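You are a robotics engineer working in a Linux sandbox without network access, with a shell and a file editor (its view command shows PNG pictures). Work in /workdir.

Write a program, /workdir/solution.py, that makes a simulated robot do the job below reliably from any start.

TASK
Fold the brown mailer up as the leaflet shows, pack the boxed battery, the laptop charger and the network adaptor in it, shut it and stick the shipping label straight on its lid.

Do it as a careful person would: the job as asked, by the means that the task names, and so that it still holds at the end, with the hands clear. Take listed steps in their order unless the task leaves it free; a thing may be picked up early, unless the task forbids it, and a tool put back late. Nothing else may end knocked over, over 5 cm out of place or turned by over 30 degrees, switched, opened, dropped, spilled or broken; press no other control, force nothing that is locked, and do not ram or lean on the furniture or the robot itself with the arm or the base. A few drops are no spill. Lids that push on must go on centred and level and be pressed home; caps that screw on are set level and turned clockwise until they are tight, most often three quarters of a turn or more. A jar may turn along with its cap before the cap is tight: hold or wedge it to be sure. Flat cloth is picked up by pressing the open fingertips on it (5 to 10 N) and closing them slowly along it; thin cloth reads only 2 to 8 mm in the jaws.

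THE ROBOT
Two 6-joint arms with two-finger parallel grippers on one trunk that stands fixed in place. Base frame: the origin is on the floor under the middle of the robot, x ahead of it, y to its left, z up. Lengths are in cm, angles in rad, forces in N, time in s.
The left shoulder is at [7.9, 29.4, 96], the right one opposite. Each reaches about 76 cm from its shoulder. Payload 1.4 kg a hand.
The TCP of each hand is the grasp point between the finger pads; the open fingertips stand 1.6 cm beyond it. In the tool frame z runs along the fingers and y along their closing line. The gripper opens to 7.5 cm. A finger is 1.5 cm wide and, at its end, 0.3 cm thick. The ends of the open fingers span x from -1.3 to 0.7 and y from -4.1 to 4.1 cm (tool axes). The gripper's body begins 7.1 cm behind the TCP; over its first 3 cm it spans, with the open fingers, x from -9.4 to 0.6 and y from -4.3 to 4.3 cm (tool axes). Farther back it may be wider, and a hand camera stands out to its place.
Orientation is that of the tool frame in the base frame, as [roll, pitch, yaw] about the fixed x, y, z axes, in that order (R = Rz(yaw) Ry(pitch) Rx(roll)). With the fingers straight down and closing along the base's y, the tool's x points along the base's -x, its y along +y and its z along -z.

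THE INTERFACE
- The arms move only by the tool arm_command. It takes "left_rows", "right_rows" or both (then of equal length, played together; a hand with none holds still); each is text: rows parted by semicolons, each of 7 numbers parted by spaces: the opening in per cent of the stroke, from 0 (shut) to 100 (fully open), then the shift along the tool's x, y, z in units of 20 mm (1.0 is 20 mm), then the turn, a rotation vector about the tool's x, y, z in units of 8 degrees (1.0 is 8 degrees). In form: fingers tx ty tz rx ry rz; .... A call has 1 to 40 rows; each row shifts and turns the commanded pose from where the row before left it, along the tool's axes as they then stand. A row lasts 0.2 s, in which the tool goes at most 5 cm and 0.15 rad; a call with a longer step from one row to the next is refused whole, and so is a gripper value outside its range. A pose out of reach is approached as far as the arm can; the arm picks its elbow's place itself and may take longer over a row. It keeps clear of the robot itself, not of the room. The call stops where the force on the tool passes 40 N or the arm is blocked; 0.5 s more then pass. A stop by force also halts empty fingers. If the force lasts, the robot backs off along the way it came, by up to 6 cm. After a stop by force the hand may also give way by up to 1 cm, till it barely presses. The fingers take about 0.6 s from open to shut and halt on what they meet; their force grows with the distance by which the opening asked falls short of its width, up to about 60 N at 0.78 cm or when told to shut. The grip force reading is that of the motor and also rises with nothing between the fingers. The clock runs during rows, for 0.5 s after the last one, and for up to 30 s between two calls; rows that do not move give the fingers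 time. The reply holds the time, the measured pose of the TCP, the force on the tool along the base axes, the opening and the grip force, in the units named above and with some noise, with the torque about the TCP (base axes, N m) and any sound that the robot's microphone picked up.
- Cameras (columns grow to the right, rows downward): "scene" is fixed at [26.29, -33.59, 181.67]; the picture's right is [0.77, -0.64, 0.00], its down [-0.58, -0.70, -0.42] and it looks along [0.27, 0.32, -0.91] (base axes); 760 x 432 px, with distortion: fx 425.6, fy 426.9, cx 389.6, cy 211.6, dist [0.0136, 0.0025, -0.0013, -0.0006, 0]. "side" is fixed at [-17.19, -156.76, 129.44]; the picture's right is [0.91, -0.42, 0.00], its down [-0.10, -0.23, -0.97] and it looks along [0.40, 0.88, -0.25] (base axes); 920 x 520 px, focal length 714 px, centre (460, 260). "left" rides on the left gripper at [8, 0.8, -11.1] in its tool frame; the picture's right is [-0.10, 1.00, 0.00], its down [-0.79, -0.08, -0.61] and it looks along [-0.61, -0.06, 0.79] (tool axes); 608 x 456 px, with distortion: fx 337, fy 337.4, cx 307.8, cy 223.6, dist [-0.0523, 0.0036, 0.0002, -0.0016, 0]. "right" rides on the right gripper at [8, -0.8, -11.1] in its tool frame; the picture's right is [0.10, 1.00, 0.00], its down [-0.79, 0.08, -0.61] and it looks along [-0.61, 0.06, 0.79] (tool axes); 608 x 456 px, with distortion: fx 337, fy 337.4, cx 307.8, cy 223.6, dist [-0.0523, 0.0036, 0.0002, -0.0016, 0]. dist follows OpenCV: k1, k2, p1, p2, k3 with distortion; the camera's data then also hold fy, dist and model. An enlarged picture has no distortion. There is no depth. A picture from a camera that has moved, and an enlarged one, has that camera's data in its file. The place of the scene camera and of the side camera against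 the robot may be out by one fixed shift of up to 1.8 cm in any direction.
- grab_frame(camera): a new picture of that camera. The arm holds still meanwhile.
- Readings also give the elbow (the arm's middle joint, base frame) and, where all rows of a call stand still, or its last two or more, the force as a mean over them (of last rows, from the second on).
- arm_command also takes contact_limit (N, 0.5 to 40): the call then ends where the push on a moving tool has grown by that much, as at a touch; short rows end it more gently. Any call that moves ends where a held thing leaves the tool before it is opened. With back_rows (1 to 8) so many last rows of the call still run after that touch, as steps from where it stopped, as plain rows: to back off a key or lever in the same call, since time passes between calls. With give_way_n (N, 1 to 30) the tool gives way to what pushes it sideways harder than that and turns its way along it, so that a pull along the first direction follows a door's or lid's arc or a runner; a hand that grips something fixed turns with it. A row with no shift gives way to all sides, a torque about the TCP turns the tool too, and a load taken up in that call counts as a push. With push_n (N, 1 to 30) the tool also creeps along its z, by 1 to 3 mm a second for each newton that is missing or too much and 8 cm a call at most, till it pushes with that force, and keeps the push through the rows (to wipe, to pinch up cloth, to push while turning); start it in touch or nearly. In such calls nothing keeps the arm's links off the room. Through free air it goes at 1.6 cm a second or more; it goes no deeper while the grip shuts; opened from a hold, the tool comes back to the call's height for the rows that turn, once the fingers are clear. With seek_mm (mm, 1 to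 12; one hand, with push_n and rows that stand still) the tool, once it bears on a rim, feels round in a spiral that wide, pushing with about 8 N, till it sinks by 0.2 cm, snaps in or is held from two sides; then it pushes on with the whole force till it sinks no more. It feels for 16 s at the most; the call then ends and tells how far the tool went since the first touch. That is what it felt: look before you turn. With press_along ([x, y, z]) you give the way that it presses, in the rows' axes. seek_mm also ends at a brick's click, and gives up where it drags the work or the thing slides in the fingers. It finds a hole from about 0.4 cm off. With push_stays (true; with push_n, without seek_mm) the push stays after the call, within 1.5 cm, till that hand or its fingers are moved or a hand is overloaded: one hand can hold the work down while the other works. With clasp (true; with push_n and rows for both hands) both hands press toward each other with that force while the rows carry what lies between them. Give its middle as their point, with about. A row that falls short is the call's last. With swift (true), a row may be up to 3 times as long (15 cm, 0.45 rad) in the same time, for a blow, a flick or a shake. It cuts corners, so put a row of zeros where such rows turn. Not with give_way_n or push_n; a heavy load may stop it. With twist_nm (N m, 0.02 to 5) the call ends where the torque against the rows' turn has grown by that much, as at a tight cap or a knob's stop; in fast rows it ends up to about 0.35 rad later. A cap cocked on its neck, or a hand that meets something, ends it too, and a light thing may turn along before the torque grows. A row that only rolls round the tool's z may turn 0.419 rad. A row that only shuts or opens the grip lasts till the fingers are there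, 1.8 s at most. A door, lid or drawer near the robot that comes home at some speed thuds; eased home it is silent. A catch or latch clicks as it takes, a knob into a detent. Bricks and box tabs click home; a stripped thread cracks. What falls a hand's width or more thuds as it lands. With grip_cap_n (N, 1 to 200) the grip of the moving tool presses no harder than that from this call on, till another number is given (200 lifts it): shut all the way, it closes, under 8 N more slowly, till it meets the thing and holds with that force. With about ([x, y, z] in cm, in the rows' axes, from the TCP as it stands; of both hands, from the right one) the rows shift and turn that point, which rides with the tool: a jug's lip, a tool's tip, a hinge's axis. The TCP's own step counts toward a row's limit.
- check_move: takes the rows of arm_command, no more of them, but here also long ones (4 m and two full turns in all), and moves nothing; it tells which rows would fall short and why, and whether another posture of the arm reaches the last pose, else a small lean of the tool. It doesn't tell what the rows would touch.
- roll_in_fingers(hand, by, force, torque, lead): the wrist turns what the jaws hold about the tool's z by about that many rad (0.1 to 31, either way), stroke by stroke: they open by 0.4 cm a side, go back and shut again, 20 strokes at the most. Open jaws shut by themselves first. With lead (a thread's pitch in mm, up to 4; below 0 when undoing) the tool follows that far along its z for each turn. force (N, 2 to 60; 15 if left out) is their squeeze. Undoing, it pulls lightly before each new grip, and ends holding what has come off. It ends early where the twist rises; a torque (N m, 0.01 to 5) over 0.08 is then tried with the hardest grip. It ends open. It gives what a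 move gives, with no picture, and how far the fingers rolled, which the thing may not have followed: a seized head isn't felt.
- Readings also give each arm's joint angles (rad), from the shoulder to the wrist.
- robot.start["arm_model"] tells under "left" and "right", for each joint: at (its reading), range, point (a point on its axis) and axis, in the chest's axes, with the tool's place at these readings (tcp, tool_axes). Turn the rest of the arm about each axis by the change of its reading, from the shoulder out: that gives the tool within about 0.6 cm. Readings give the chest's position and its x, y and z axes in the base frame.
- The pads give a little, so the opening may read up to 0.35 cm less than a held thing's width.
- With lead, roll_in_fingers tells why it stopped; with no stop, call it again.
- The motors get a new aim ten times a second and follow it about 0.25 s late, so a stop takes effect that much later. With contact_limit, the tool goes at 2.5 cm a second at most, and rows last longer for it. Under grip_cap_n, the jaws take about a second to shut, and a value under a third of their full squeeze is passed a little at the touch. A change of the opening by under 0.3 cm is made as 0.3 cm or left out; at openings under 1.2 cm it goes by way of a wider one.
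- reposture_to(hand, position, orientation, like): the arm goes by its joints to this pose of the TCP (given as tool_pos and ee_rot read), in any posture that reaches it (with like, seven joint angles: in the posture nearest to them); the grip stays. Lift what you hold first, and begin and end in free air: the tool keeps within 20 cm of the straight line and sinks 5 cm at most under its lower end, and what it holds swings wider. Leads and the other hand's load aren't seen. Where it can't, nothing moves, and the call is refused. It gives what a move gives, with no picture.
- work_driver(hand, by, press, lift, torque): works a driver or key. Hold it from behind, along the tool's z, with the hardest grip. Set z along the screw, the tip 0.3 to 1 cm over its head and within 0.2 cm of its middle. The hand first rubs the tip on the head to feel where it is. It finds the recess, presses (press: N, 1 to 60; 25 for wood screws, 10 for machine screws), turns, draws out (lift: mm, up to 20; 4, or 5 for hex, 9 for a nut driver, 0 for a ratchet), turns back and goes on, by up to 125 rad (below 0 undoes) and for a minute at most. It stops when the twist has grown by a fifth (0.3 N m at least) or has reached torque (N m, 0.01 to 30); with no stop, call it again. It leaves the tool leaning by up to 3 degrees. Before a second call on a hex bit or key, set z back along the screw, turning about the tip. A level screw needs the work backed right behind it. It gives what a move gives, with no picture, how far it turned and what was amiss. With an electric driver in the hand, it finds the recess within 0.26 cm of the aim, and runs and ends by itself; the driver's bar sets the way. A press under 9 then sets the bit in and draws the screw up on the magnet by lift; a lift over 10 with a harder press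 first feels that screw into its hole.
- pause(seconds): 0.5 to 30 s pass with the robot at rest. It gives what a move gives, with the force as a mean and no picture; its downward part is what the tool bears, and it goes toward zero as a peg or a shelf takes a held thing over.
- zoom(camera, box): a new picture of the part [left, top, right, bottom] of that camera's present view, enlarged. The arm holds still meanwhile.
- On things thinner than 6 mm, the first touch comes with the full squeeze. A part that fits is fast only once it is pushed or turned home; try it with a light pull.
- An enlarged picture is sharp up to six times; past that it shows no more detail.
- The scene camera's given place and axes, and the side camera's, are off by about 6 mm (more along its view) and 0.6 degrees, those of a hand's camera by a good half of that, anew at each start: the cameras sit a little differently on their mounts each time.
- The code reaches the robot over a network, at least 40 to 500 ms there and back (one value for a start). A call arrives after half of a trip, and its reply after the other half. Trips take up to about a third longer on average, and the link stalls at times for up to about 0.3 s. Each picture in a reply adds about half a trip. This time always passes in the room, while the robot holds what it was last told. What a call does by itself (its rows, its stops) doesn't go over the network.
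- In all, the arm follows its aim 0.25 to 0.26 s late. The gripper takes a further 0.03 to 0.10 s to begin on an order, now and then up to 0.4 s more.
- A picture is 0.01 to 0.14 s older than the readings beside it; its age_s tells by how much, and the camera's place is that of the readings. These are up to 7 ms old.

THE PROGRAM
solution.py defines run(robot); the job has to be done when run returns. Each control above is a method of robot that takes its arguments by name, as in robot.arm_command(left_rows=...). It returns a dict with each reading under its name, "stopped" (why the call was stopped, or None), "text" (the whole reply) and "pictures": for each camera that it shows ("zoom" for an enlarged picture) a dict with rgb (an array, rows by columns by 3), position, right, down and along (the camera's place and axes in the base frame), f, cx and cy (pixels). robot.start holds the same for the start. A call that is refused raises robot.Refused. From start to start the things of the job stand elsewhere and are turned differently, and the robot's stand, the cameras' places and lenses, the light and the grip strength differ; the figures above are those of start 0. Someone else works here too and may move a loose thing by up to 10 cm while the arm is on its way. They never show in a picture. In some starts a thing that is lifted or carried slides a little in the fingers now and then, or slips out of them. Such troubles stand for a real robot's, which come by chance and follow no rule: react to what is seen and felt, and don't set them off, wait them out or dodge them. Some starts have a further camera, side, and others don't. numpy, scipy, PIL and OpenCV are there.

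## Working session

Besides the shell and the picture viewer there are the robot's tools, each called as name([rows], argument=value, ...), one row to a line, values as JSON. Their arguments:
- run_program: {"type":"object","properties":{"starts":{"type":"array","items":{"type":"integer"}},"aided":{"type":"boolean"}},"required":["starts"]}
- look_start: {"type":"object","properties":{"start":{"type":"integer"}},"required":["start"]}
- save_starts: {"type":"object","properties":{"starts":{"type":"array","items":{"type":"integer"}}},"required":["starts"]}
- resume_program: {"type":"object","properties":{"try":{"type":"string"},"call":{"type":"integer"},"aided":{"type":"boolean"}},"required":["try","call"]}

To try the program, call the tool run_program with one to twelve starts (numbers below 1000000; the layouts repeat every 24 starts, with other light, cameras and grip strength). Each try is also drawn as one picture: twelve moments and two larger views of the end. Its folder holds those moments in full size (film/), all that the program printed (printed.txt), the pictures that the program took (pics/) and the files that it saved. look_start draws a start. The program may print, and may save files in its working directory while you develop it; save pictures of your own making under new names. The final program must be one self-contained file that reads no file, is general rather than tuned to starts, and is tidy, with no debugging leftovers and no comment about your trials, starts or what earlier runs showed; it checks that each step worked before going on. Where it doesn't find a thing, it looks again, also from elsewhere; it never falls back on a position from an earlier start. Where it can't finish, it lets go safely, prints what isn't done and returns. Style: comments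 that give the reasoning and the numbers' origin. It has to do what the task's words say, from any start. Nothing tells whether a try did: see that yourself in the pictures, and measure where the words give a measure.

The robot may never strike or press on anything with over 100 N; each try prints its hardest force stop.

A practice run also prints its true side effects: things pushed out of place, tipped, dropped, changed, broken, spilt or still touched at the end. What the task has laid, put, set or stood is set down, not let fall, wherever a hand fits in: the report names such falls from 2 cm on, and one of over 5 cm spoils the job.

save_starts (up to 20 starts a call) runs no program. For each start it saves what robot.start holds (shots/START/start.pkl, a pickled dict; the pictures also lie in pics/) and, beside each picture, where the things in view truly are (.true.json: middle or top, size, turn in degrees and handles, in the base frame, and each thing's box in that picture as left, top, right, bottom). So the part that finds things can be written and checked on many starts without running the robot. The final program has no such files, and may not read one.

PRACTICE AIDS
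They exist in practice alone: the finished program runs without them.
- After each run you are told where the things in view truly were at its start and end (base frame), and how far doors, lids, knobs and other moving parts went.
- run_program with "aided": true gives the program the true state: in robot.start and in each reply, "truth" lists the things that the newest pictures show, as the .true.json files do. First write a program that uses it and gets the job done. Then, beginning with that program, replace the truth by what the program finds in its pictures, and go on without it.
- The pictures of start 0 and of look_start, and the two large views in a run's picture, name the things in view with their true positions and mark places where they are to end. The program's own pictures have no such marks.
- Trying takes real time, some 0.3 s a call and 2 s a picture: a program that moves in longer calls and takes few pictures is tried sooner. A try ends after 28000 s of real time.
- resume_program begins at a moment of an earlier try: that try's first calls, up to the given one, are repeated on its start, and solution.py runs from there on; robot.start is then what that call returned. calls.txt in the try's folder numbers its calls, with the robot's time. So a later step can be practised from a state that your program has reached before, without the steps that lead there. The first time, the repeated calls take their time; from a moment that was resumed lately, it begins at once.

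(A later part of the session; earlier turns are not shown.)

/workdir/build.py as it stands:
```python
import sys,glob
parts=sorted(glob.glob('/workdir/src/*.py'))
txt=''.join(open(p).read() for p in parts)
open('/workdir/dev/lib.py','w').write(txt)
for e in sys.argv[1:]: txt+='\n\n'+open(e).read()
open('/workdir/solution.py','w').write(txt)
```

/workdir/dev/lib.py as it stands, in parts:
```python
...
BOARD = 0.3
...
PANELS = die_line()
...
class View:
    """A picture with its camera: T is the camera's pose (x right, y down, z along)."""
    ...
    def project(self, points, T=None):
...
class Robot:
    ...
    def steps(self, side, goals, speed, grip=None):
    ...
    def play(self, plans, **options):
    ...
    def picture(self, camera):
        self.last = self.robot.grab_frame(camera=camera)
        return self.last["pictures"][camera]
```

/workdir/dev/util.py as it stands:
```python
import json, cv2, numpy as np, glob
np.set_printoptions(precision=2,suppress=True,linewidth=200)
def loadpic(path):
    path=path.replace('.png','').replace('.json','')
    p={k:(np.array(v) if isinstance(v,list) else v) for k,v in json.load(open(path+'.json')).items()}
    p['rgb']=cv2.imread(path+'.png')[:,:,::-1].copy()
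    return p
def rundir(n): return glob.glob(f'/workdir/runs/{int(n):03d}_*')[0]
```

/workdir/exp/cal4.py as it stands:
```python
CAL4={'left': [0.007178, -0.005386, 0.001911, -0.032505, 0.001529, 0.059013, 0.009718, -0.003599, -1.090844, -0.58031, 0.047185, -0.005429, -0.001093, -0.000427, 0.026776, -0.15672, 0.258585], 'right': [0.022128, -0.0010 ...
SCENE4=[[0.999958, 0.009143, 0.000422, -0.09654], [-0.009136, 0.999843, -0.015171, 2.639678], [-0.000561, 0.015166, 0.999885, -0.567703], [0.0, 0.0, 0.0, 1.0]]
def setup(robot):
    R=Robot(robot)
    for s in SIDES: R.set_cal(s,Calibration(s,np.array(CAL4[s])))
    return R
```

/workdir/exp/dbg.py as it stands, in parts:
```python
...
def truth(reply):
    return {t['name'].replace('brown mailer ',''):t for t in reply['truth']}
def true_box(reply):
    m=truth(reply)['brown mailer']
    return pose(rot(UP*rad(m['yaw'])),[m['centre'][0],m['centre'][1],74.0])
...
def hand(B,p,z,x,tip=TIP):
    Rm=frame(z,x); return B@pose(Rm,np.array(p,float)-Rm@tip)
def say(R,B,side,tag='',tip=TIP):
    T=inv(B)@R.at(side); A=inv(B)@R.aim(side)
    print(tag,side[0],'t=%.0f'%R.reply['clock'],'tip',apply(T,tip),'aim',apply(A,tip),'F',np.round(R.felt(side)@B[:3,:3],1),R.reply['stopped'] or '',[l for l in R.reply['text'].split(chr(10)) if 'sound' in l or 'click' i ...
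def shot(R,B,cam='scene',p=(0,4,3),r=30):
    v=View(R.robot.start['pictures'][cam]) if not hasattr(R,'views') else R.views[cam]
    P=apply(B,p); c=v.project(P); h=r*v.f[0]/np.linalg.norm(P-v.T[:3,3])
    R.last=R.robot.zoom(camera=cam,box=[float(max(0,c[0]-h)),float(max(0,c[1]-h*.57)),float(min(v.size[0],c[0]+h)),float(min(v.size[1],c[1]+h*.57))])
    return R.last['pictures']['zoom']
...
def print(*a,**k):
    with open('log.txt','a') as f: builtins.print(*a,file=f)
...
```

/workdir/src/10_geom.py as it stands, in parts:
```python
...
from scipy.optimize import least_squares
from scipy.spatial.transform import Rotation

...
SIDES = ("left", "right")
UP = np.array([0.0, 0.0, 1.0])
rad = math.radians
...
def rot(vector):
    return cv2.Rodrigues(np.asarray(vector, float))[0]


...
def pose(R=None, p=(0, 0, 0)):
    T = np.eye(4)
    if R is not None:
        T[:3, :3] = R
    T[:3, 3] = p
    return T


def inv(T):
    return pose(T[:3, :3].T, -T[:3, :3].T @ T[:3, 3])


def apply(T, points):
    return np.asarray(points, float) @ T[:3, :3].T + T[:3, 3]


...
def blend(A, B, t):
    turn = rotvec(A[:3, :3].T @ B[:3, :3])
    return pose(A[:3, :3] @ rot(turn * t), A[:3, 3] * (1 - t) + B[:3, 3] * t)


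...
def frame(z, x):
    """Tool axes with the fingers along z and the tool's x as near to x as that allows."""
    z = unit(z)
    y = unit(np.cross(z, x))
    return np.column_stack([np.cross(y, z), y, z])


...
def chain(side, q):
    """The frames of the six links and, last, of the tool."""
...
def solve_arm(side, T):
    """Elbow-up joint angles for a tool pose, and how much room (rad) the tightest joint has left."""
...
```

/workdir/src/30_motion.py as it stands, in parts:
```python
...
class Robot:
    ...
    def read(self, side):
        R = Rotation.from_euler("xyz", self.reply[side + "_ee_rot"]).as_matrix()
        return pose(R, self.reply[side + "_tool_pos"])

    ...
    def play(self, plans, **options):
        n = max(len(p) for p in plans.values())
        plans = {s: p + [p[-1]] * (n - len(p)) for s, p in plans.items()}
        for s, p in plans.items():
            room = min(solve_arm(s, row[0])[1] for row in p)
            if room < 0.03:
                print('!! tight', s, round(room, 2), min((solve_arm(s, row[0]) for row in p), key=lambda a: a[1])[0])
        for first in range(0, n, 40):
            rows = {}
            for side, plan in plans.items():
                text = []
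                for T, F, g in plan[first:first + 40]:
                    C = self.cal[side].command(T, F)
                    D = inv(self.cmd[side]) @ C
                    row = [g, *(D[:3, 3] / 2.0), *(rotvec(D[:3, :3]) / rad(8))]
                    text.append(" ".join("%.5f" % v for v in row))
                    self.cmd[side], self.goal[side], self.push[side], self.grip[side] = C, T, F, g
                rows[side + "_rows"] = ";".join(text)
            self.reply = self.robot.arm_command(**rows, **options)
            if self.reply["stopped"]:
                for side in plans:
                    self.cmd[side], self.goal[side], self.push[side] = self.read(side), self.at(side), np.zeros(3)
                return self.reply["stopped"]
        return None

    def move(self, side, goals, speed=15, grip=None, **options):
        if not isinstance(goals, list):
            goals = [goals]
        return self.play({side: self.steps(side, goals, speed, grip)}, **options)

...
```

View /workdir/pics/sheet.png

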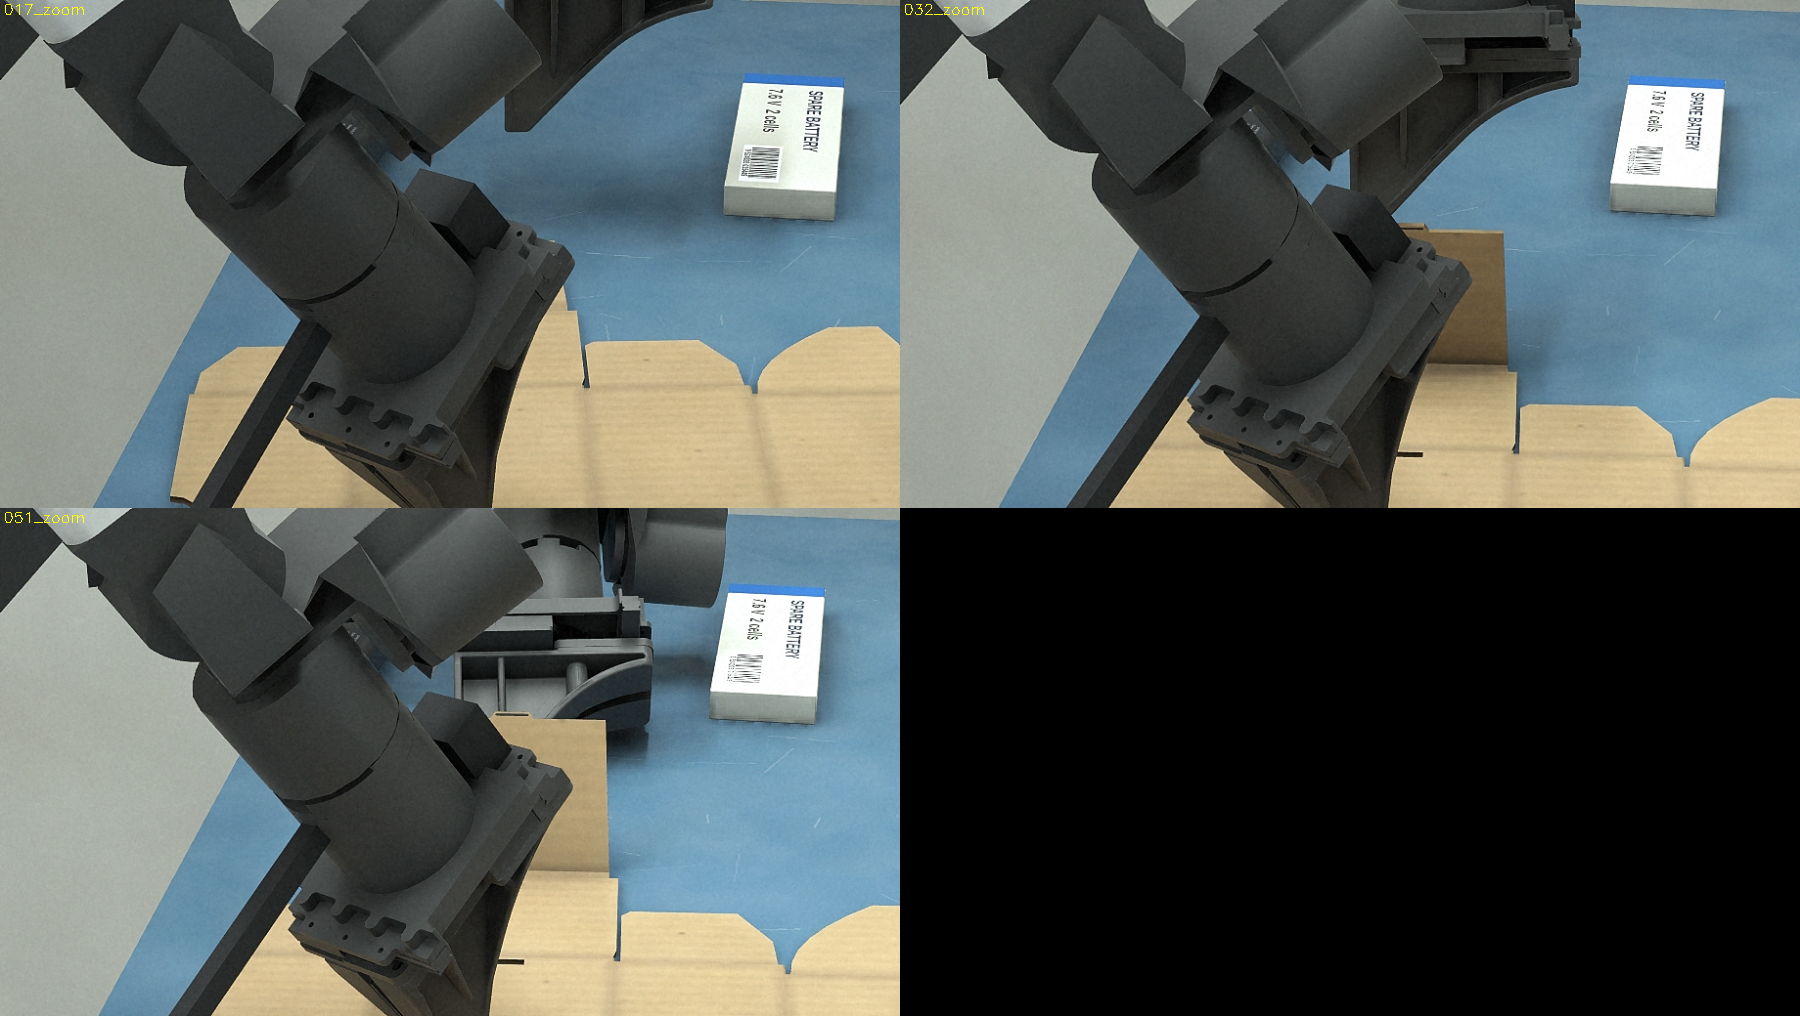

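```bash
cd /workdir; cat > src/25_body.py <<'E'


# ---------------------------------------------------------------------------
# The robot's shape as balls (x, y, z, radius), for keeping clear of things
# ---------------------------------------------------------------------------
def ball_row(a, b, radius, gap=None):
    a, b = np.array(a, float), np.array(b, float)
    n = math.ceil(np.linalg.norm(b - a) / (gap or radius)) + 1
    return np.column_stack([np.linspace(a, b, n), np.full(n, radius)])


def finger_balls():
    """One finger with its pad at y = 0: a triangular plate that thickens toward the hand."""
    rows = []
    for z in (1.45, 1.0, 0.5, 0.0, -0.6, -1.2, -2.0, -2.8, -3.6, -4.4, -5.3):
        r = np.interp(z, (-5.7, -1.2, 1.6), (2.5, 0.7, 0.3)) / 2
        back = np.interp(z, (-5.5, -3.9, 1.6), (-9.4, -5.5, -0.5))
        rows.append(ball_row((0.65 - r, r, z), (back + r, r, z), r, max(0.6, 1.5 * r)))
    return np.vstack(rows)


FINGER = finger_balls()
PALM = np.vstack([ball_row((-0.6, y, -7.6), (-8.2, y, -7.6), 1.35, 1.9) for y in (-3.1, -1.0, 1.0, 3.1)]
                 + [ball_row((-4.4, 0, -10.5), (-4.4, 0, -14.5), 3.2, 2.0),
                    ball_row((-8.6, 0, -9.8), (-8.6, 0, -10.2), 1.5),
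                    ball_row((-1.0, 0, -12.0), (7.0, 0, -12.0), 0.8, 1.2)])


def hand_balls(side, opening):
    """In the tool's frame; opening in per cent."""
    one = FINGER + (0, opening * 0.0375, 0, 0)
    camera = [[8.7, 0.8 if side == "left" else -0.8, -12.0, 2.2]]
    return np.vstack([one, one * (1, -1, 1, 1), PALM, camera])


def placed(T, balls):
    return np.column_stack([apply(T, balls[:, :3]), balls[:, 3]])


WRIST = np.vstack([ball_row((0, 0, -1.5), (0, 0, 0), 3.4), ball_row((2.0, 0, 0), (6.0, 0, 0), 3.3)])
WRIST_LINK = np.vstack([ball_row((0, -1.5, 0), (0, 1.5, 0), 3.8), ball_row((2.5, 0, 2.0), (4.5, 0, 5.0), 3.0)])
FOREARM = ball_row((-6.0, 0, 3.0), (-6.0, 0, 22.0), 3.4)


def arm_balls(side, T, opening):
    """Hand, wrist and forearm in the base frame."""
    frames = chain(side, solve_arm(side, T)[0])
    wrist = pose(frames[3][:3, :3], frames[4][:3, 3])
    return np.vstack([placed(T, hand_balls(side, opening)), placed(wrist, WRIST),
                      placed(frames[3], WRIST_LINK), placed(frames[2], FOREARM)])


def gap_between(a, b):
    return (cdist(a[:, :3], b[:, :3]) - a[:, 3:] - b[:, 3]).min()
E
sed -i 's/^from scipy.spatial.transform import Rotation/from scipy.spatial.distance import cdist\nfrom scipy.spatial.transform import Rotation/' src/10_geom.py
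python3 build.py; head -c 1500 runs/016_start4/calls.txt; cat > dev/ov.py <<'E'
import sys; sys.path.insert(0,'/workdir/dev')
from util import *; from lib import *
import pickle
out=[]
for k,cam,box in ((4,'side',None),(13,'side',None),(1,'side',None),(17,'scene',None)):
    st=pickle.load(open(f'shots/{k}/start.pkl','rb')); v=View(st['pictures'][cam])
    for s in SIDES:
        T=pose(Rotation.from_euler('xyz',st[s+'_ee_rot']).as_matrix(),st[s+'_tool_pos'])
        b=arm_balls(s,T,100); uv=v.project(b[:,:3]); d=apply(inv(v.T),b[:,:3])[:,2]
        c=v.project(T[:3,3]+[-3,0,12]); h=25*v.f[0]/d.mean(); Z=450/(2*h)
        im=cv2.warpAffine(v.rgb[:,:,::-1],np.array([[Z,0,225-Z*c[0]],[0,Z,225-Z*c[1]]]),(450,450),flags=cv2.INTER_CUBIC)
        for p,r in zip((uv-c)*Z+225,b[:,3]*v.f[0]/d*Z):
            if r>5: cv2.circle(im,(int(p[0]),int(p[1])),int(r),(0,255,255),1)
        out.append(im)
cv2.imwrite('pics/sheet.png',np.vstack([np.hstack(out[:4]),np.hstack(out[4:])]))
E
python3 dev/ov.py
```

```text
1 4.0 s arm_command
2 5.1 s arm_command
3 7.3 s arm_command
4 9.6 s arm_command
5 11.4 s arm_command
6 13.2 s arm_command
7 14.7 s arm_command
8 15.9 s arm_command
9 17.6 s arm_command
10 19.2 s arm_command
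11 21.0 s arm_command
12 31.7 s pause
13 31.8 s zoom
14 34.5 s arm_command
15 38.4 s arm_command
16 40.6 s arm_command
17 43.8 s arm_command
18 54.4 s pause
19 57.6 s arm_command
20 61.3 s arm_command
21 71.9 s pause
22 76.4 s arm_command
23 76.5 s zoom
24 81.4 s arm_command
25 92.0 s pause
26 97.3 s arm_command
27 103.0 s arm_command
28 113.6 s pause
29 119.6 s arm_command
30 126.1 s arm_command
31 136.7 s pause
32 167.4 s pause
33 167.5 s zoom
34 167.7 s grab_frame
```

View /workdir/pics/sheet.png

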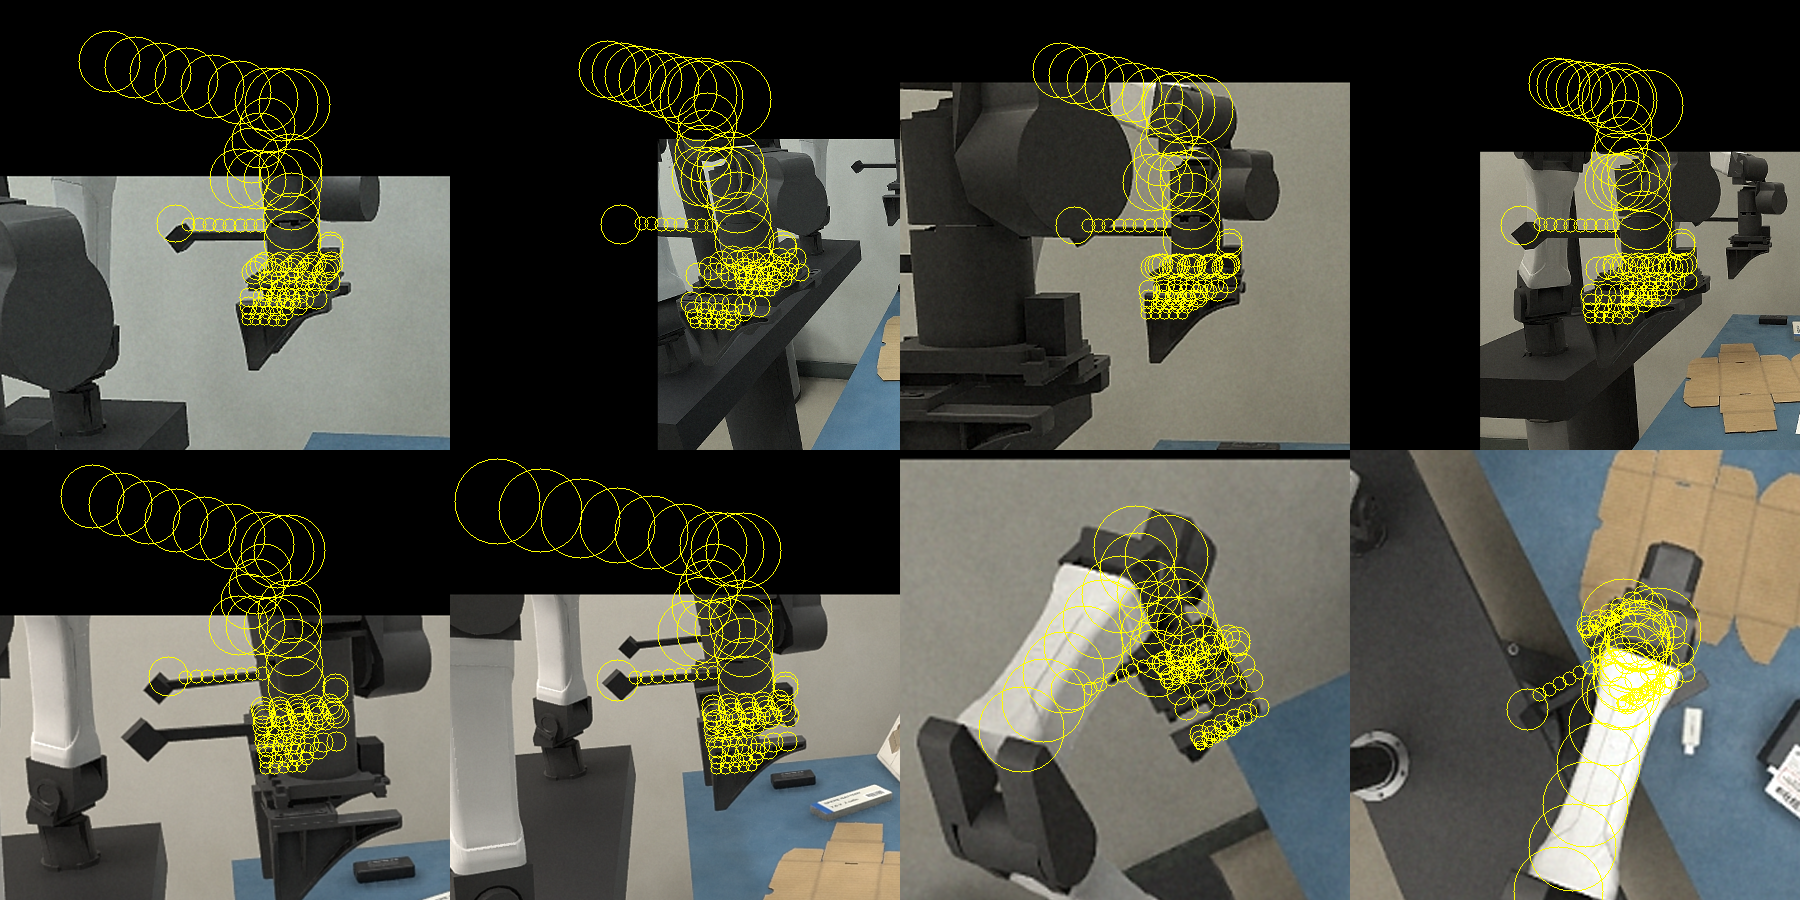

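```bash
cd /workdir; python3 - <<'E'
s=open('src/25_body.py').read()
s=s.replace("ball_row((2.0, 0, 0), (6.0, 0, 0), 3.3)","ball_row((-3.0, 0, 0), (-7.0, 0, 0), 3.3)").replace("ball_row((2.5, 0, 2.0), (4.5, 0, 5.0), 3.0)","ball_row((-2.5, 0, 2.0), (-4.5, 0, 5.0), 3.0)")
s=s.replace("ball_row((-1.0, 0, -12.0), (7.0, 0, -12.0), 0.8, 1.2)","ball_row((-1.0, 0, -11.5), (7.0, 0, -11.5), 0.8, 1.2)").replace('[[8.7, 0.8 if side == "left" else -0.8, -12.0, 2.2]]','[[8.5, 0.8 if side == "left" else -0.8, -11.6, 2.0]]')
s+='''

def gaps_to_mailer(balls, frames, names=PANELS):
    """The least gap between balls (in the mailer's frame) and each panel; all outlines are convex."""
    gaps = {}
    for name in names:
        P = apply(inv(frames[name]), balls[:, :3])
        normals, offsets = OUTLINE_PLANES[name]
        beside = np.maximum((P[:, :2] @ normals.T - offsets).max(1), 0)
        gaps[name] = (np.hypot(beside, np.maximum(abs(P[:, 2]) - BOARD / 2, 0)) - balls[:, 3]).min()
    return gaps


def outline_planes(outline):
    hull = ConvexHull(outline).equations
    return hull[:, :2], -hull[:, 2]


OUTLINE_PLANES = {name: outline_planes(panel[3]) for name, panel in PANELS.items()}
'''
open('src/25_body.py','w').write(s)
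s=open('src/10_geom.py').read()
s=s.replace("from scipy.spatial.distance","from scipy.spatial import ConvexHull\nfrom scipy.spatial.distance")
open('src/10_geom.py','w').write(s)
s=open('src/30_motion.py').read()
s=s.replace("        for first in range(0, n, 40):","""        track = {s: plans.get(s, [(self.goal[s], 0, self.grip[s])] * n) for s in SIDES}
        gap = min(gap_between(*(arm_balls(s, track[s][k][0], track[s][k][2]) for s in SIDES)) for k in range(0, n, 2))
        if gap < 3:
            print('!! hands', round(gap, 1))
        for first in range(0, n, 40):""")
open('src/30_motion.py','w').write(s)
E
cat > exp/e.py <<'E'
def run(robot):
    R=setup(robot); B=true_box(robot.start); V=lambda *f: B[:3,:3]@np.array(f,float)
    zl,xl=[0,.35,-1],[0,-1,0]
    G=pose(rot(UP*rad(-90)),[38.5,0,74])
    for force in (5,9,14):
        R.move('left',hand(B,[-4,-1,8],zl,xl),grip=100)
        R.move('left',hand(B,[-4,-1,2],zl,xl))
        R.move('left',[hand(B,[-4,-1,0.3],zl,xl),(hand(B,[-4,-1,0.4],zl,xl),V(0,0,-force))],speed=3); say(R,B,'left')
        for t in (.33,.66,1):
            R.move('left',[(hand(blend(B,G,t),[-4,-1,0.4],zl,xl),V(0,0,-force))],speed=3); say(R,B,'left',t)
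        R.move('left',[hand(G,[-4,-1,0.4],zl,xl),hand(G,[-4,-1,4],zl,xl)],speed=5); say(R,B,'left')
        B=true_box(R.reply)
        if B[0,3]<40.3: break
    shot(R,B)
E
python3 build.py exp/dbg.py exp/cal4.py exp/e.py
```

```text
(no output)
```

run_program(starts=[4], aided=true)

```text
start 4: the program ran to its end; ended at 34 s after 22 calls; force stops 0; side effects: none; picture: runs/017_start4/film.png
truly, at the start (base frame, cm): brown mailer middle [45.3, 2.2, 74.1], turned -81.0 degrees; boxed battery middle [56.8, 41.1, 74.8], turned -91.0 degrees; brown mailer inside top [45.7, 2.2, 74.3], turned -81.0 degrees; laptop charger middle [33.1, 35.3, 75.1], turned 85.0 degrees; network adaptor middle [58.2, -16.3, 74.8], turned 33.0 degrees; shipping label middle [58.4, -30.0, 81.5], turned -102.0 degrees; brown mailer left front ear middle [35.1, 12.9, 74.1], turned to -0.0 degrees (shut 90.0, open 0.0); brown mailer left inner wall middle [42.0, 23.8, 74.1], turned to 0.0 degrees (shut 90.0, open 0.0); brown mailer left wall top middle [42.6, 19.9, 74.1], turned to 0.0 degrees (shut 90.0, open 0.0); brown mailer left outer wall middle [43.2, 16.0, 74.1], turned to -0.0 degrees (shut 90.0, open 0.0); brown mailer left back ear middle [51.7, 15.4, 74.1], turned to 0.0 degrees (shut 90.0, open 0.0); brown mailer front wall middle [36.8, 0.9, 74.1], turned to -0.0 degrees (shut 90.0, open 0.0); brown mailer left lid wing middle [60.1, 16.4, 74.1], turned to 0.0 degrees (shut 90.0, open 0.0); brown mailer back wall middle [53.7, 3.4, 74.1], turned to -0.0 degrees (shut 90.0, open 0.0); brown mailer right inner wall middle [48.5, -19.5, 74.1], turned to 0.0 degrees (shut 90.0, open 0.0); brown mailer right front ear middle [38.8, -11.1, 74.1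], turned to -0.0 degrees (shut 90.0, open 0.0)
truly, at the end (base frame, cm): brown mailer middle [43.4, 1.5, 74.2], turned -81.0 degrees; boxed battery middle [56.8, 41.1, 74.8], turned -91.0 degrees; brown mailer inside top [43.8, 1.6, 74.3], turned -81.0 degrees; laptop charger middle [33.1, 35.3, 75.1], turned 85.0 degrees; network adaptor middle [58.2, -16.3, 74.8], turned 33.0 degrees; shipping label middle [58.4, -30.0, 81.5], turned -102.0 degrees; brown mailer front wall middle [35.0, 0.2, 74.2], turned to 0.0 degrees (shut 90.0, open 0.0); brown mailer left front ear middle [33.2, 12.2, 74.2], turned to 0.0 degrees (shut 90.0, open 0.0); brown mailer left outer wall middle [41.2, 15.3, 74.2], turned to -0.0 degrees (shut 90.0, open 0.0); brown mailer back wall middle [51.9, 2.9, 74.2], turned to -0.0 degrees (shut 90.0, open 0.0); brown mailer left wall top middle [40.6, 19.3, 74.2], turned to 0.0 degrees (shut 90.0, open 0.0); brown mailer right front ear middle [37.1, -11.8, 74.2], turned to 0.0 degrees (shut 90.0, open 0.0); brown mailer left back ear middle [49.8, 14.8, 74.2], turned to 0.0 degrees (shut 90.0, open 0.0); brown mailer left inner wall middle [40.0, 23.1, 74.2], turned to 0.0 degrees (shut 90.0, open 0.0); brown mailer right outer wall middle [45.7, -12.3, 74.2], turned to -0.0 degrees (shut 90.0, open 0.0); brown mailer right back ear middle [53.7, -9.2, 74.2], turned to 0.0 degrees (shut 90.0, open 0.0)
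truly, parts that move: brown mailer left front ear turns from 90 (shut) to 0 (open) degrees: -0 at the start, -0 to -0 on the way, 0 at the end; brown mailer left inner wall turns from 90 (shut) to 0 (open) degrees: 0 at the start, 0 to 0 on the way, 0 at the end; brown mailer left wall top turns from 90 (shut) to 0 (open) degrees: 0 at the start, 0 to 0 on the way, 0 at the end; brown mailer left outer wall turns from 90 (shut) to 0 (open) degrees: -0 at the start, -0 to -0 on the way, -0 at the end; brown mailer left back ear turns from 90 (shut) to 0 (open) degrees: 0 at the start, 0 to 0 on the way, 0 at the end; brown mailer front wall turns from 90 (shut) to 0 (open) degrees: -0 at the start, -0 to -0 on the way, 0 at the end; brown mailer left lid wing turns from 90 (shut) to 0 (open) degrees: 0 at the start, 0 to 0 on the way, 0 at the end; brown mailer back wall turns from 90 (shut) to 0 (open) degrees: -0 at the start, -0 to -0 on the way, -0 at the end
```

```bash
cd /workdir; cat $(dev/last)/log.txt
```

```text
 l t=5 tip [-3.97 -1.03  0.5 ] aim [-4.  -1.   0.4] F [ 0.1  0.1 -5.5]   | [45.3, 2.2, 74.1] -81.0 0 | 
0.33 l t=7 tip [-3.89 -1.3   0.6 ] aim [-3.68 -3.12  0.4 ] F [ 0.5 -2.8 -3.4]   | [45.3, 2.2, 74.1] -81.0 0 | 
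0.66 l t=8 tip [-3.36 -3.2   0.6 ] aim [-3.35 -5.24  0.4 ] F [ 0.3 -3.3 -2.8]   | [45.0, 2.0, 74.2] -81.0 0 | 
1 l t=10 tip [-2.94 -5.31  0.6 ] aim [-3.   -7.42  0.4 ] F [ 0.2 -3.4 -2.6]   | [44.6, 1.9, 74.2] -81.0 0 | 
 l t=11 tip [-3.33 -7.41  3.68] aim [-3.   -7.42  4.  ] F [ 0.3 -0.5  1.4]   | [44.4, 1.9, 74.2] -81.0 0 | 
 l t=16 tip [-3.93 -1.02  0.47] aim [-4.  -1.   0.4] F [ 0.   0.1 -9.4]   | [44.4, 1.9, 74.1] -81.0 0 | 
0.33 l t=17 tip [-3.78 -1.35  0.51] aim [-3.73 -2.81  0.4 ] F [ 0.3 -1.9 -7.5]   | [44.4, 1.9, 74.1] -81.0 0 | 
0.66 l t=19 tip [-3.76 -1.91  0.57] aim [-3.45 -4.62  0.4 ] F [ 0.7 -4.3 -5.7]   | [44.4, 1.8, 74.1] -81.0 0 | 
1 l t=20 tip [-3.25 -3.97  0.54] aim [-3.15 -6.49  0.4 ] F [ 0.3 -4.2 -5.4]   | [44.1, 1.7, 74.1] -81.0 0 | 
 l t=22 tip [-3.52 -6.44  3.61] aim [-3.15 -6.49  4.  ] F [ 0.3 -0.8  1.8]   | [43.8, 1.7, 74.2] -81.0 0 | 
 l t=27 tip [-4.   -1.18  0.42] aim [-4.  -1.   0.4] F [  0.    0.3 -14.4]   | [43.8, 1.7, 74.1] -81.0 0 | 
0.33 l t=28 tip [-4.   -1.47  0.43] aim [-3.77 -2.61  0.4 ] F [  0.4  -1.6 -12.6]   | [43.8, 1.7, 74.1] -81.0 0 | 
0.66 l t=30 tip [-3.98 -1.7   0.47] aim [-3.52 -4.21  0.4 ] F [  0.7  -3.9 -10.5]   | [43.8, 1.7, 74.1] -81.0 0 | 
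1 l t=31 tip [-3.75 -2.33  0.52] aim [-3.26 -5.86  0.4 ] F [ 0.8 -5.6 -8.7]   | [43.8, 1.6, 74.1] -81.0 0 | 
 l t=33 tip [-3.69 -5.76  3.61] aim [-3.26 -5.86  4.  ] F [ 0.3 -0.7  1.8]   | [43.4, 1.5, 74.2] -81.0 0 | 
```

```bash
cd /workdir; cat > exp/e.py <<'E'
def run(robot):
    R=setup(robot); B=true_box(robot.start); V=lambda *f: B[:3,:3]@np.array(f,float)
    for zl,xl,g in (([0,0,-1],[0,-1,0],60),([0,-.15,-1],[0,-1,0],60),([.2,0,-1],[0,-1,0],0)):
        R.move('left',hand(B,[-6,-2,3],zl,xl),grip=g)
        R.move('left',[hand(B,[-6,-2,0.3],zl,xl),(hand(B,[-6,-2,0.4],zl,xl),V(0,0,-6))],speed=3); say(R,B,'left')
        R.move('left',[(hand(B,[-6,-6,0.4],zl,xl),V(0,-2,-7))],speed=3); say(R,B,'left')
        R.move('left',[hand(B,[-6,-5,0.4],zl,xl),hand(B,[-6,-5,4],zl,xl)],speed=5); say(R,B,'left')
        B=true_box(R.reply)
    zr,xr=[-.6,.6,-1],[.7,-.7,0]
    R.move('left',hand(B,[-15,-8,6],zl,xl),grip=100)
    R.move('right',hand(B,[5,-2,8],zr,xr),grip=0)
    R.move('right',hand(B,[5,-2,2],zr,xr))
    R.move('right',[hand(B,[5,-2,.3],zr,xr),(hand(B,[5,-2,.3],zr,xr),V(0,0,-20))],speed=3); say(R,B,'right')
    # pad of the outer finger against the end of the left front ear
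    tip=np.array([0,3.75,1.6])
    for push in (2,4):
        zl,xl=[.15,0,-1],[0,-1,0]
        H=lambda x,z: hand(B,[x,-8,z],zl,xl,tip)
        R.move('left',H(-15.5,3),grip=100)
        R.move('left',[H(-15.5,.1),(H(-15.5,.1),V(0,0,-2))],speed=3); say(R,B,'left','',tip)
        R.move('left',[(H(-14.35,.1),V(push+1,0,-2))],speed=2); say(R,B,'left','',tip)
        for z in (.3,.6,1,1.5,2):
            R.move('left',[(H(-14.35,z),V(push+1,0,1.5))],speed=2); say(R,B,'left',z,tip)
        R.picture('left')
        R.move('left',H(-16,4))
E
python3 build.py exp/dbg.py exp/cal4.py exp/e.py
```

```text
(no output)
```

run_program(starts=[4], aided=true)

```text
start 4: the program ran to its end; ended at 53 s after 36 calls; force stops 0; side effects: sp box is still touched; picture: runs/018_start4/film.png
truly, at the start (base frame, cm): brown mailer middle [45.3, 2.2, 74.1], turned -81.0 degrees; boxed battery middle [56.8, 41.1, 74.8], turned -91.0 degrees; brown mailer inside top [45.7, 2.2, 74.3], turned -81.0 degrees; laptop charger middle [33.1, 35.3, 75.1], turned 85.0 degrees; network adaptor middle [58.2, -16.3, 74.8], turned 33.0 degrees; shipping label middle [58.4, -30.0, 81.5], turned -102.0 degrees; brown mailer left front ear middle [35.1, 12.9, 74.1], turned to -0.0 degrees (shut 90.0, open 0.0); brown mailer left inner wall middle [42.0, 23.8, 74.1], turned to 0.0 degrees (shut 90.0, open 0.0); brown mailer left wall top middle [42.6, 19.9, 74.1], turned to 0.0 degrees (shut 90.0, open 0.0); brown mailer left outer wall middle [43.2, 16.0, 74.1], turned to -0.0 degrees (shut 90.0, open 0.0); brown mailer left back ear middle [51.7, 15.4, 74.1], turned to 0.0 degrees (shut 90.0, open 0.0); brown mailer front wall middle [36.8, 0.9, 74.1], turned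 to -0.0 degrees (shut 90.0, open 0.0); brown mailer left lid wing middle [60.1, 16.4, 74.1], turned to 0.0 degrees (shut 90.0, open 0.0); brown mailer back wall middle [53.7, 3.4, 74.1], turned to -0.0 degrees (shut 90.0, open 0.0); brown mailer right inner wall middle [48.5, -19.5, 74.1], turned to 0.0 degrees (shut 90.0, open 0.0); brown mailer right front ear middle [38.8, -11.1, 74.1], turned to -0.0 degrees (shut 90.0, open 0.0)
truly, at the end (base frame, cm): brown mailer middle [44.8, 2.0, 74.1], turned -81.0 degrees; boxed battery middle [56.8, 41.1, 74.8], turned -91.0 degrees; brown mailer inside top [45.2, 2.1, 74.3], turned -81.0 degrees; laptop charger middle [33.1, 35.3, 75.1], turned 85.0 degrees; network adaptor middle [58.2, -16.3, 74.8], turned 33.0 degrees; shipping label middle [58.4, -30.0, 81.5], turned -102.0 degrees; brown mailer left front ear middle [34.6, 12.7, 74.3], turned to 5.1 degrees (shut 90.0, open 0.0); brown mailer front wall middle [36.4, 0.7, 74.2], turned to 0.0 degrees (shut 90.0, open 0.0); brown mailer right front ear middle [38.5, -11.3, 74.2], turned to 0.0 degrees (shut 90.0, open 0.0); brown mailer right outer wall middle [47.1, -11.8, 74.2], turned to 0.0 degrees (shut 90.0, open 0.0); brown mailer left outer wall middle [42.6, 15.9, 74.2], turned to 0.0 degrees (shut 90.0, open 0.0); brown mailer left wall top middle [41.9, 19.8, 74.2], turned to -0.0 degrees (shut 90.0, open 0.0); brown mailer right wall top middle [47.8, -15.7, 74.2], turned to -0.0 degrees (shut 90.0, open 0.0); brown mailer back wall middle [53.3, 3.4, 74.1], turned to -0.0 degrees (shut 90.0, open 0.0); brown mailer right back ear middle [55.1, -8.6, 74.2], turned to 0.0 degrees (shut 90.0, open 0.0); brown mailer left inner wall middle [41.3, 23.6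, 74.2], turned to -0.0 degrees (shut 90.0, open 0.0)
truly, parts that move: brown mailer left front ear turns from 90 (shut) to 0 (open) degrees: -0 at the start, -0 to 22.2 on the way, 5.1 at the end; brown mailer left inner wall turns from 90 (shut) to 0 (open) degrees: 0 at the start, 0 to 0 on the way, -0 at the end; brown mailer left wall top turns from 90 (shut) to 0 (open) degrees: 0 at the start, 0 to 0 on the way, -0 at the end; brown mailer left outer wall turns from 90 (shut) to 0 (open) degrees: -0 at the start, -0 to -0 on the way, 0 at the end; brown mailer left back ear turns from 90 (shut) to 0 (open) degrees: 0 at the start, 0 to 0 on the way, 0 at the end; brown mailer front wall turns from 90 (shut) to 0 (open) degrees: -0 at the start, -0 to -0 on the way, 0 at the end; brown mailer left lid wing turns from 90 (shut) to 0 (open) degrees: 0 at the start, 0 to 0 on the way, 0 at the end; brown mailer back wall turns from 90 (shut) to 0 (open) degrees: -0 at the start, -0 to -0 on the way, -0 at the end
```

```bash
cd /workdir; cat $(dev/last)/log.txt
```

```text
 l t=5 tip [-6.16 -1.91  0.37] aim [-6.  -2.   0.4] F [ 0.2 -0.2 -5.9]   | [45.3, 2.2, 74.1] -81.0 0 | 
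 l t=7 tip [-5.85 -3.59  0.45] aim [-6.  -6.   0.4] F [ 0.7 -4.7 -6.5]   | [45.1, 2.1, 74.2] -81.0 0 | 
 l t=9 tip [-6.38 -4.94  3.71] aim [-6. -5.  4.] F [ 0.7 -0.3  1. ]   | [45.1, 2.1, 74.2] -81.0 0 | 
 l t=12 tip [-5.97 -1.82  0.44] aim [-6.  -2.   0.4] F [ 0.2 -0.3 -6.1]   | [45.1, 2.1, 74.1] -81.0 0 | 
 l t=14 tip [-5.72 -2.91  0.51] aim [-6.  -6.   0.4] F [ 0.8 -5.4 -7.6]   | [45.1, 2.1, 74.1] -81.0 0 | 
 l t=16 tip [-6.44 -4.84  3.56] aim [-6. -5.  4.] F [ 0.7 -0.2  1.4]   | [45.1, 2.1, 74.2] -81.0 0 | 
 l t=20 tip [-6.12 -1.83  0.31] aim [-6.  -2.   0.4] F [ 0.3 -0.2 -5.7]   | [45.1, 2.1, 74.1] -81.0 0 | 
 l t=22 tip [-5.98 -3.77  0.4 ] aim [-6.  -6.   0.4] F [ 0.5 -4.4 -6.1]   | [44.8, 2.1, 74.2] -81.0 0 | 
 l t=24 tip [-6.19 -5.    3.58] aim [-6. -5.  4.] F [-0.1  0.   1.6]   | [44.8, 2.1, 74.2] -81.0 0 | 
 r t=33 tip [ 5.51 -2.59 -0.08] aim [ 5.  -2.   0.3] F [ -1.2   0.8 -21.2]   | [44.8, 2.1, 74.1] -81.0 0 | 
 l t=36 tip [-15.59  -8.05   0.07] aim [-15.5  -8.    0.1] F [ 0.1  0.  -1.8]   | [44.8, 2.1, 74.1] -81.0 0 | 
 l t=37 tip [-14.19  -7.95   0.15] aim [-14.35  -8.     0.1 ] F [ 2.7 -0.2 -2. ]   | [44.8, 2.0, 74.1] -81.0 0 | 
0.3 l t=38 tip [-14.17  -7.93   0.4 ] aim [-14.35  -8.     0.3 ] F [ 2.8 -0.1  1. ]   | [44.8, 2.0, 74.1] -81.0 0 | lfe=3
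0.6 l t=39 tip [-14.15  -7.99   0.55] aim [-14.35  -8.     0.6 ] F [ 2.5 -0.   2. ]   | [44.8, 2.0, 74.1] -81.0 0 | lfe=5
1 l t=40 tip [-14.13  -7.94   0.85] aim [-14.35  -8.     1.  ] F [ 2.3 -0.1  2.7]   | [44.8, 2.0, 74.1] -81.0 0 | lfe=9
1.5 l t=41 tip [-13.26  -7.66   1.73] aim [-14.35  -8.     1.5 ] F [ 1.2 -0.1  1. ]   | [44.8, 2.0, 74.1] -81.0 0 | 
2 l t=42 tip [-12.87  -7.38   2.14] aim [-14.35  -8.     2.  ] F [ 0.4 -0.3  1.9]   | [44.8, 2.0, 74.1] -81.0 0 | 
 l t=46 tip [-15.69  -7.95   0.09] aim [-15.5  -8.    0.1] F [ 0.3 -0.1 -2.2]   | [44.8, 2.0, 74.1] -81.0 0 | 
 l t=47 tip [-14.12  -7.84   0.14] aim [-14.35  -8.     0.1 ] F [ 4.4 -0.2 -2.1]   | [44.8, 2.0, 74.1] -81.0 0 | 
0.3 l t=48 tip [-14.09  -7.81   0.3 ] aim [-14.35  -8.     0.3 ] F [ 4.4 -0.2  1.7]   | [44.8, 2.0, 74.1] -81.0 0 | lfe=2
0.6 l t=49 tip [-14.08  -7.81   0.47] aim [-14.35  -8.     0.6 ] F [ 4.2 -0.2  2.5]   | [44.8, 2.0, 74.1] -81.0 0 | lfe=4
1 l t=50 tip [-14.06  -7.8    0.9 ] aim [-14.35  -8.     1.  ] F [ 4.2 -0.2  2.4]   | [44.8, 2.0, 74.1] -81.0 0 | lfe=10
1.5 l t=51 tip [-13.96  -7.81   1.36] aim [-14.35  -8.     1.5 ] F [ 4.  -0.1  2.6]   | [44.8, 2.0, 74.1] -81.0 0 | lfe=16
2 l t=52 tip [-13.8   -7.8    1.87] aim [-14.35  -8.     2.  ] F [ 3.6 -0.2  2.8]   | [44.8, 2.0, 74.1] -81.0 0 | lfe=22
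```

```bash
cd /workdir; cat >> exp/dbg.py <<'E'
import base64
RESUME=None
class Counting:
    def __init__(s,robot,n=0): s._r=robot; s.n=n; s.start=robot.start; s.Refused=robot.Refused
    def __getattr__(s,name):
        f=getattr(s._r,name)
        def g(**k):
            r=f(**k); s.n+=1
            snd=[l for l in r['text'].replace('. ',chr(10)).split(chr(10)) if any(w in l.lower() for w in ('sound','click','thud','crack','heard'))]
            if snd: print('   SOUND',s.n,snd)
            return r
        return g
def steps_run(robot,steps):
    robot=Counting(robot); R=setup(robot); names=[f.__name__ for f in steps]; first=0
    if RESUME:
        st=pickle.loads(base64.b64decode(RESUME)); robot.n=st['n']; first=names.index(st['done'])+1
        R.cmd,R.goal,R.push,R.grip,R.mem=st['state']; R.views={c:View(p) for c,p in st['cams'].items()}; cams=st['cams']
    else:
        R.mem={}; cams={c:{**robot.start['pictures'][c],'rgb':np.zeros(np.shape(robot.start['pictures'][c]['rgb'])[:2]+(0,))} for c in ('scene','side')}; R.views={c:View(p) for c,p in cams.items()}
    for f in steps[first:]:
        print('==',f.__name__); r=f(R)
        pickle.dump(dict(n=robot.n,done=f.__name__,state=(R.cmd,R.goal,R.push,R.grip,R.mem),cams=cams),open('state_%s.pkl'%f.__name__,'wb'))
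        if r is False: break
E
cat > build.py <<'E'
import sys,glob,base64,pickle
parts=sorted(glob.glob('/workdir/src/*.py'))
txt=''.join(open(p).read() for p in parts)
open('/workdir/dev/lib.py','w').write(txt)
for e in sys.argv[1:]:
    if ':' in e:
        r,s=e.split(':'); d=glob.glob('/workdir/runs/%03d_*'%int(r))[0]; b=open(f'{d}/state_{s}.pkl','rb').read()
        txt+='\nRESUME=%r\n'%base64.b64encode(b); print('resume',d.split('/')[-1],'call',int(open(f'{d}/state_{s}.n').read()) if glob.glob(f'{d}/state_{s}.n') else pickle.loads(b)['n'])
    else: txt+='\n\n'+open(e).read()
open('/workdir/solution.py','w').write(txt)
E
cat > exp/e.py <<'E'
def box(R):
    t=truth(R.reply)
    if 'brown mailer' in t: R.mem['B']=true_box(R.reply)
    B=R.mem['B']; return B,(lambda *f: B[:3,:3]@np.array(f,float))
SG={'left':-1,'right':1}
def both(R,fn,speed=15,grip=None):
    return R.play({s:R.steps(s,fn(s,SG[s]),speed,grip) for s in SIDES})
def pull(R):
    B,V=box(R); G=pose(rot(UP*rad(-90)),[38.0,0,74])
    H=lambda B,k,y,z: hand(B,[k*17,y,z],[0,.25,-1],[-k*-1,-.3,0])
    both(R,lambda s,k:[H(B,k,6.5,5)],grip=0)
    both(R,lambda s,k:[H(B,k,6.5,.3),(H(B,k,6.5,.1),V(0,0,-2))],4)
    both(R,lambda s,k:[(H(blend(B,G,t),k,5.3,.1),V(0,-2.2,-2)) for t in (0,.25,.5,.75,1)],4)
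    say(R,G,'left'); say(R,G,'right')
    both(R,lambda s,k:[H(G,k,6.5,.5),H(G,k,6.5,6)],8); say(R,G,'right')
def front(R):
    B,V=box(R)
    zr,xr=[-.7,.2,-1],[.3,-1,0]
    R.move('right',hand(B,[7.5,3.6,5],zr,xr),grip=0)
    R.move('right',[hand(B,[7.5,3.6,.3],zr,xr),(hand(B,[7.5,3.6,.3],zr,xr),V(0,0,-15))],speed=4); say(R,B,'right')
    zl,xl=[.4,.7,-1],[-1,0,0]
    X=-4
    def H(y,z): return hand(B,[X,y,z],zl,xl)
    R.move('left',H(-15,4),grip=0)
    R.move('left',[H(-14,-2),H(-10.5,-2)],speed=6); say(R,B,'left')
    def P(a):
        c,s=np.cos(rad(a)),np.sin(rad(a))
        return H(-4.9-5.8*c-.5*s,5.8*s-.5*c)
    for A in (60,90,120,135,150,165):
        R.move('left',[P(a) for a in range(0,A+1,5)]+[P(A)]*2,speed=8); say(R,B,'left',A)
        R.move('left',[P(a) for a in range(A,-1,-5)],speed=15); say(R,B,'left','back')
    R.move('left',[H(-14,0),H(-15,10)])
    R.reply=R.robot.pause(seconds=30); say(R,B,'left','30s')
    shot(R,B,'scene',(0,0,3),25); R.picture('left')
def run(robot): steps_run(robot,[pull,front])
E
python3 build.py exp/dbg.py exp/cal4.py exp/e.py
```

```text
(no output)
```

run_program(starts=[4], aided=true)

```text
start 4: the program ran to its end; ended at 123 s after 24 calls; force stops 0; side effects: sp box is still touched; picture: runs/019_start4/film.png
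truly, at the start (base frame, cm): brown mailer middle [45.3, 2.2, 74.1], turned -81.0 degrees; boxed battery middle [56.8, 41.1, 74.8], turned -91.0 degrees; brown mailer inside top [45.7, 2.2, 74.3], turned -81.0 degrees; laptop charger middle [33.1, 35.3, 75.1], turned 85.0 degrees; network adaptor middle [58.2, -16.3, 74.8], turned 33.0 degrees; shipping label middle [58.4, -30.0, 81.5], turned -102.0 degrees; brown mailer left front ear middle [35.1, 12.9, 74.1], turned to -0.0 degrees (shut 90.0, open 0.0); brown mailer left inner wall middle [42.0, 23.8, 74.1], turned to 0.0 degrees (shut 90.0, open 0.0); brown mailer left wall top middle [42.6, 19.9, 74.1], turned to 0.0 degrees (shut 90.0, open 0.0); brown mailer left outer wall middle [43.2, 16.0, 74.1], turned to -0.0 degrees (shut 90.0, open 0.0); brown mailer left back ear middle [51.7, 15.4, 74.1], turned to 0.0 degrees (shut 90.0, open 0.0); brown mailer front wall middle [36.8, 0.9, 74.1], turned to -0.0 degrees (shut 90.0, open 0.0); brown mailer left lid wing middle [60.1, 16.4, 74.1], turned to 0.0 degrees (shut 90.0, open 0.0); brown mailer back wall middle [53.7, 3.4, 74.1], turned to -0.0 degrees (shut 90.0, open 0.0); brown mailer right inner wall middle [48.5, -19.5, 74.1], turned to 0.0 degrees (shut 90.0, open 0.0); brown mailer right front ear middle [38.8, -11.1, 74.1], turned to -0.0 degrees (shut 90.0, open 0.0)
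truly, at the end (base frame, cm): brown mailer middle [38.3, 1.1, 74.1], turned -89.0 degrees; boxed battery middle [56.8, 41.1, 74.8], turned -91.0 degrees; brown mailer inside top [38.7, 1.1, 74.3], turned -89.0 degrees; laptop charger middle [33.1, 35.3, 75.1], turned 85.0 degrees; network adaptor middle [58.2, -16.3, 74.8], turned 33.0 degrees; shipping label middle [58.4, -30.0, 81.5], turned -102.0 degrees; brown mailer right back ear middle [46.9, -10.9, 74.2], turned to 0.0 degrees (shut 90.0, open 0.0); brown mailer right outer wall middle [38.5, -12.9, 74.1], turned to 0.0 degrees (shut 90.0, open 0.0); brown mailer back wall middle [46.9, 1.2, 74.1], turned to 0.0 degrees (shut 90.0, open 0.0); brown mailer right wall top middle [38.5, -16.9, 74.2], turned to 0.3 degrees (shut 90.0, open 0.0); brown mailer front wall middle [29.8, 1.0, 74.1], turned to -0.0 degrees (shut 90.0, open 0.0); brown mailer left front ear middle [29.8, 13.2, 74.2], turned to 0.0 degrees (shut 90.0, open 0.0); brown mailer right front ear middle [30.1, -11.1, 74.2], turned to 0.0 degrees (shut 90.0, open 0.0); brown mailer right inner wall middle [38.6, -20.8, 74.2], turned to -0.0 degrees (shut 90.0, open 0.0); brown mailer right lid wing middle [55.3, -10.6, 74.2], turned to 0.0 degrees (shut 90.0, open 0.0); brown mailer lid middle [55.3, 1.3, 74.1], turned to -0.0 degrees (shut 90.0, open 0.0)
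truly, parts that move: brown mailer left front ear turns from 90 (shut) to 0 (open) degrees: -0 at the start, -0 to -0 on the way, 0 at the end; brown mailer left inner wall turns from 90 (shut) to 0 (open) degrees: 0 at the start, 0 to 0 on the way, 0 at the end; brown mailer left wall top turns from 90 (shut) to 0 (open) degrees: 0 at the start, 0 to 0.1 on the way, 0.1 at the end; brown mailer left outer wall turns from 90 (shut) to 0 (open) degrees: -0 at the start, -0 to -0 on the way, -0 at the end; brown mailer left back ear turns from 90 (shut) to 0 (open) degrees: 0 at the start, 0 to 0 on the way, 0 at the end; brown mailer front wall turns from 90 (shut) to 0 (open) degrees: -0 at the start, -0 to -0 on the way, -0 at the end; brown mailer left lid wing turns from 90 (shut) to 0 (open) degrees: 0 at the start, 0 to 0 on the way, 0 at the end; brown mailer back wall turns from 90 (shut) to 0 (open) degrees: -0 at the start, -0 to -0 on the way, 0 at the end
```

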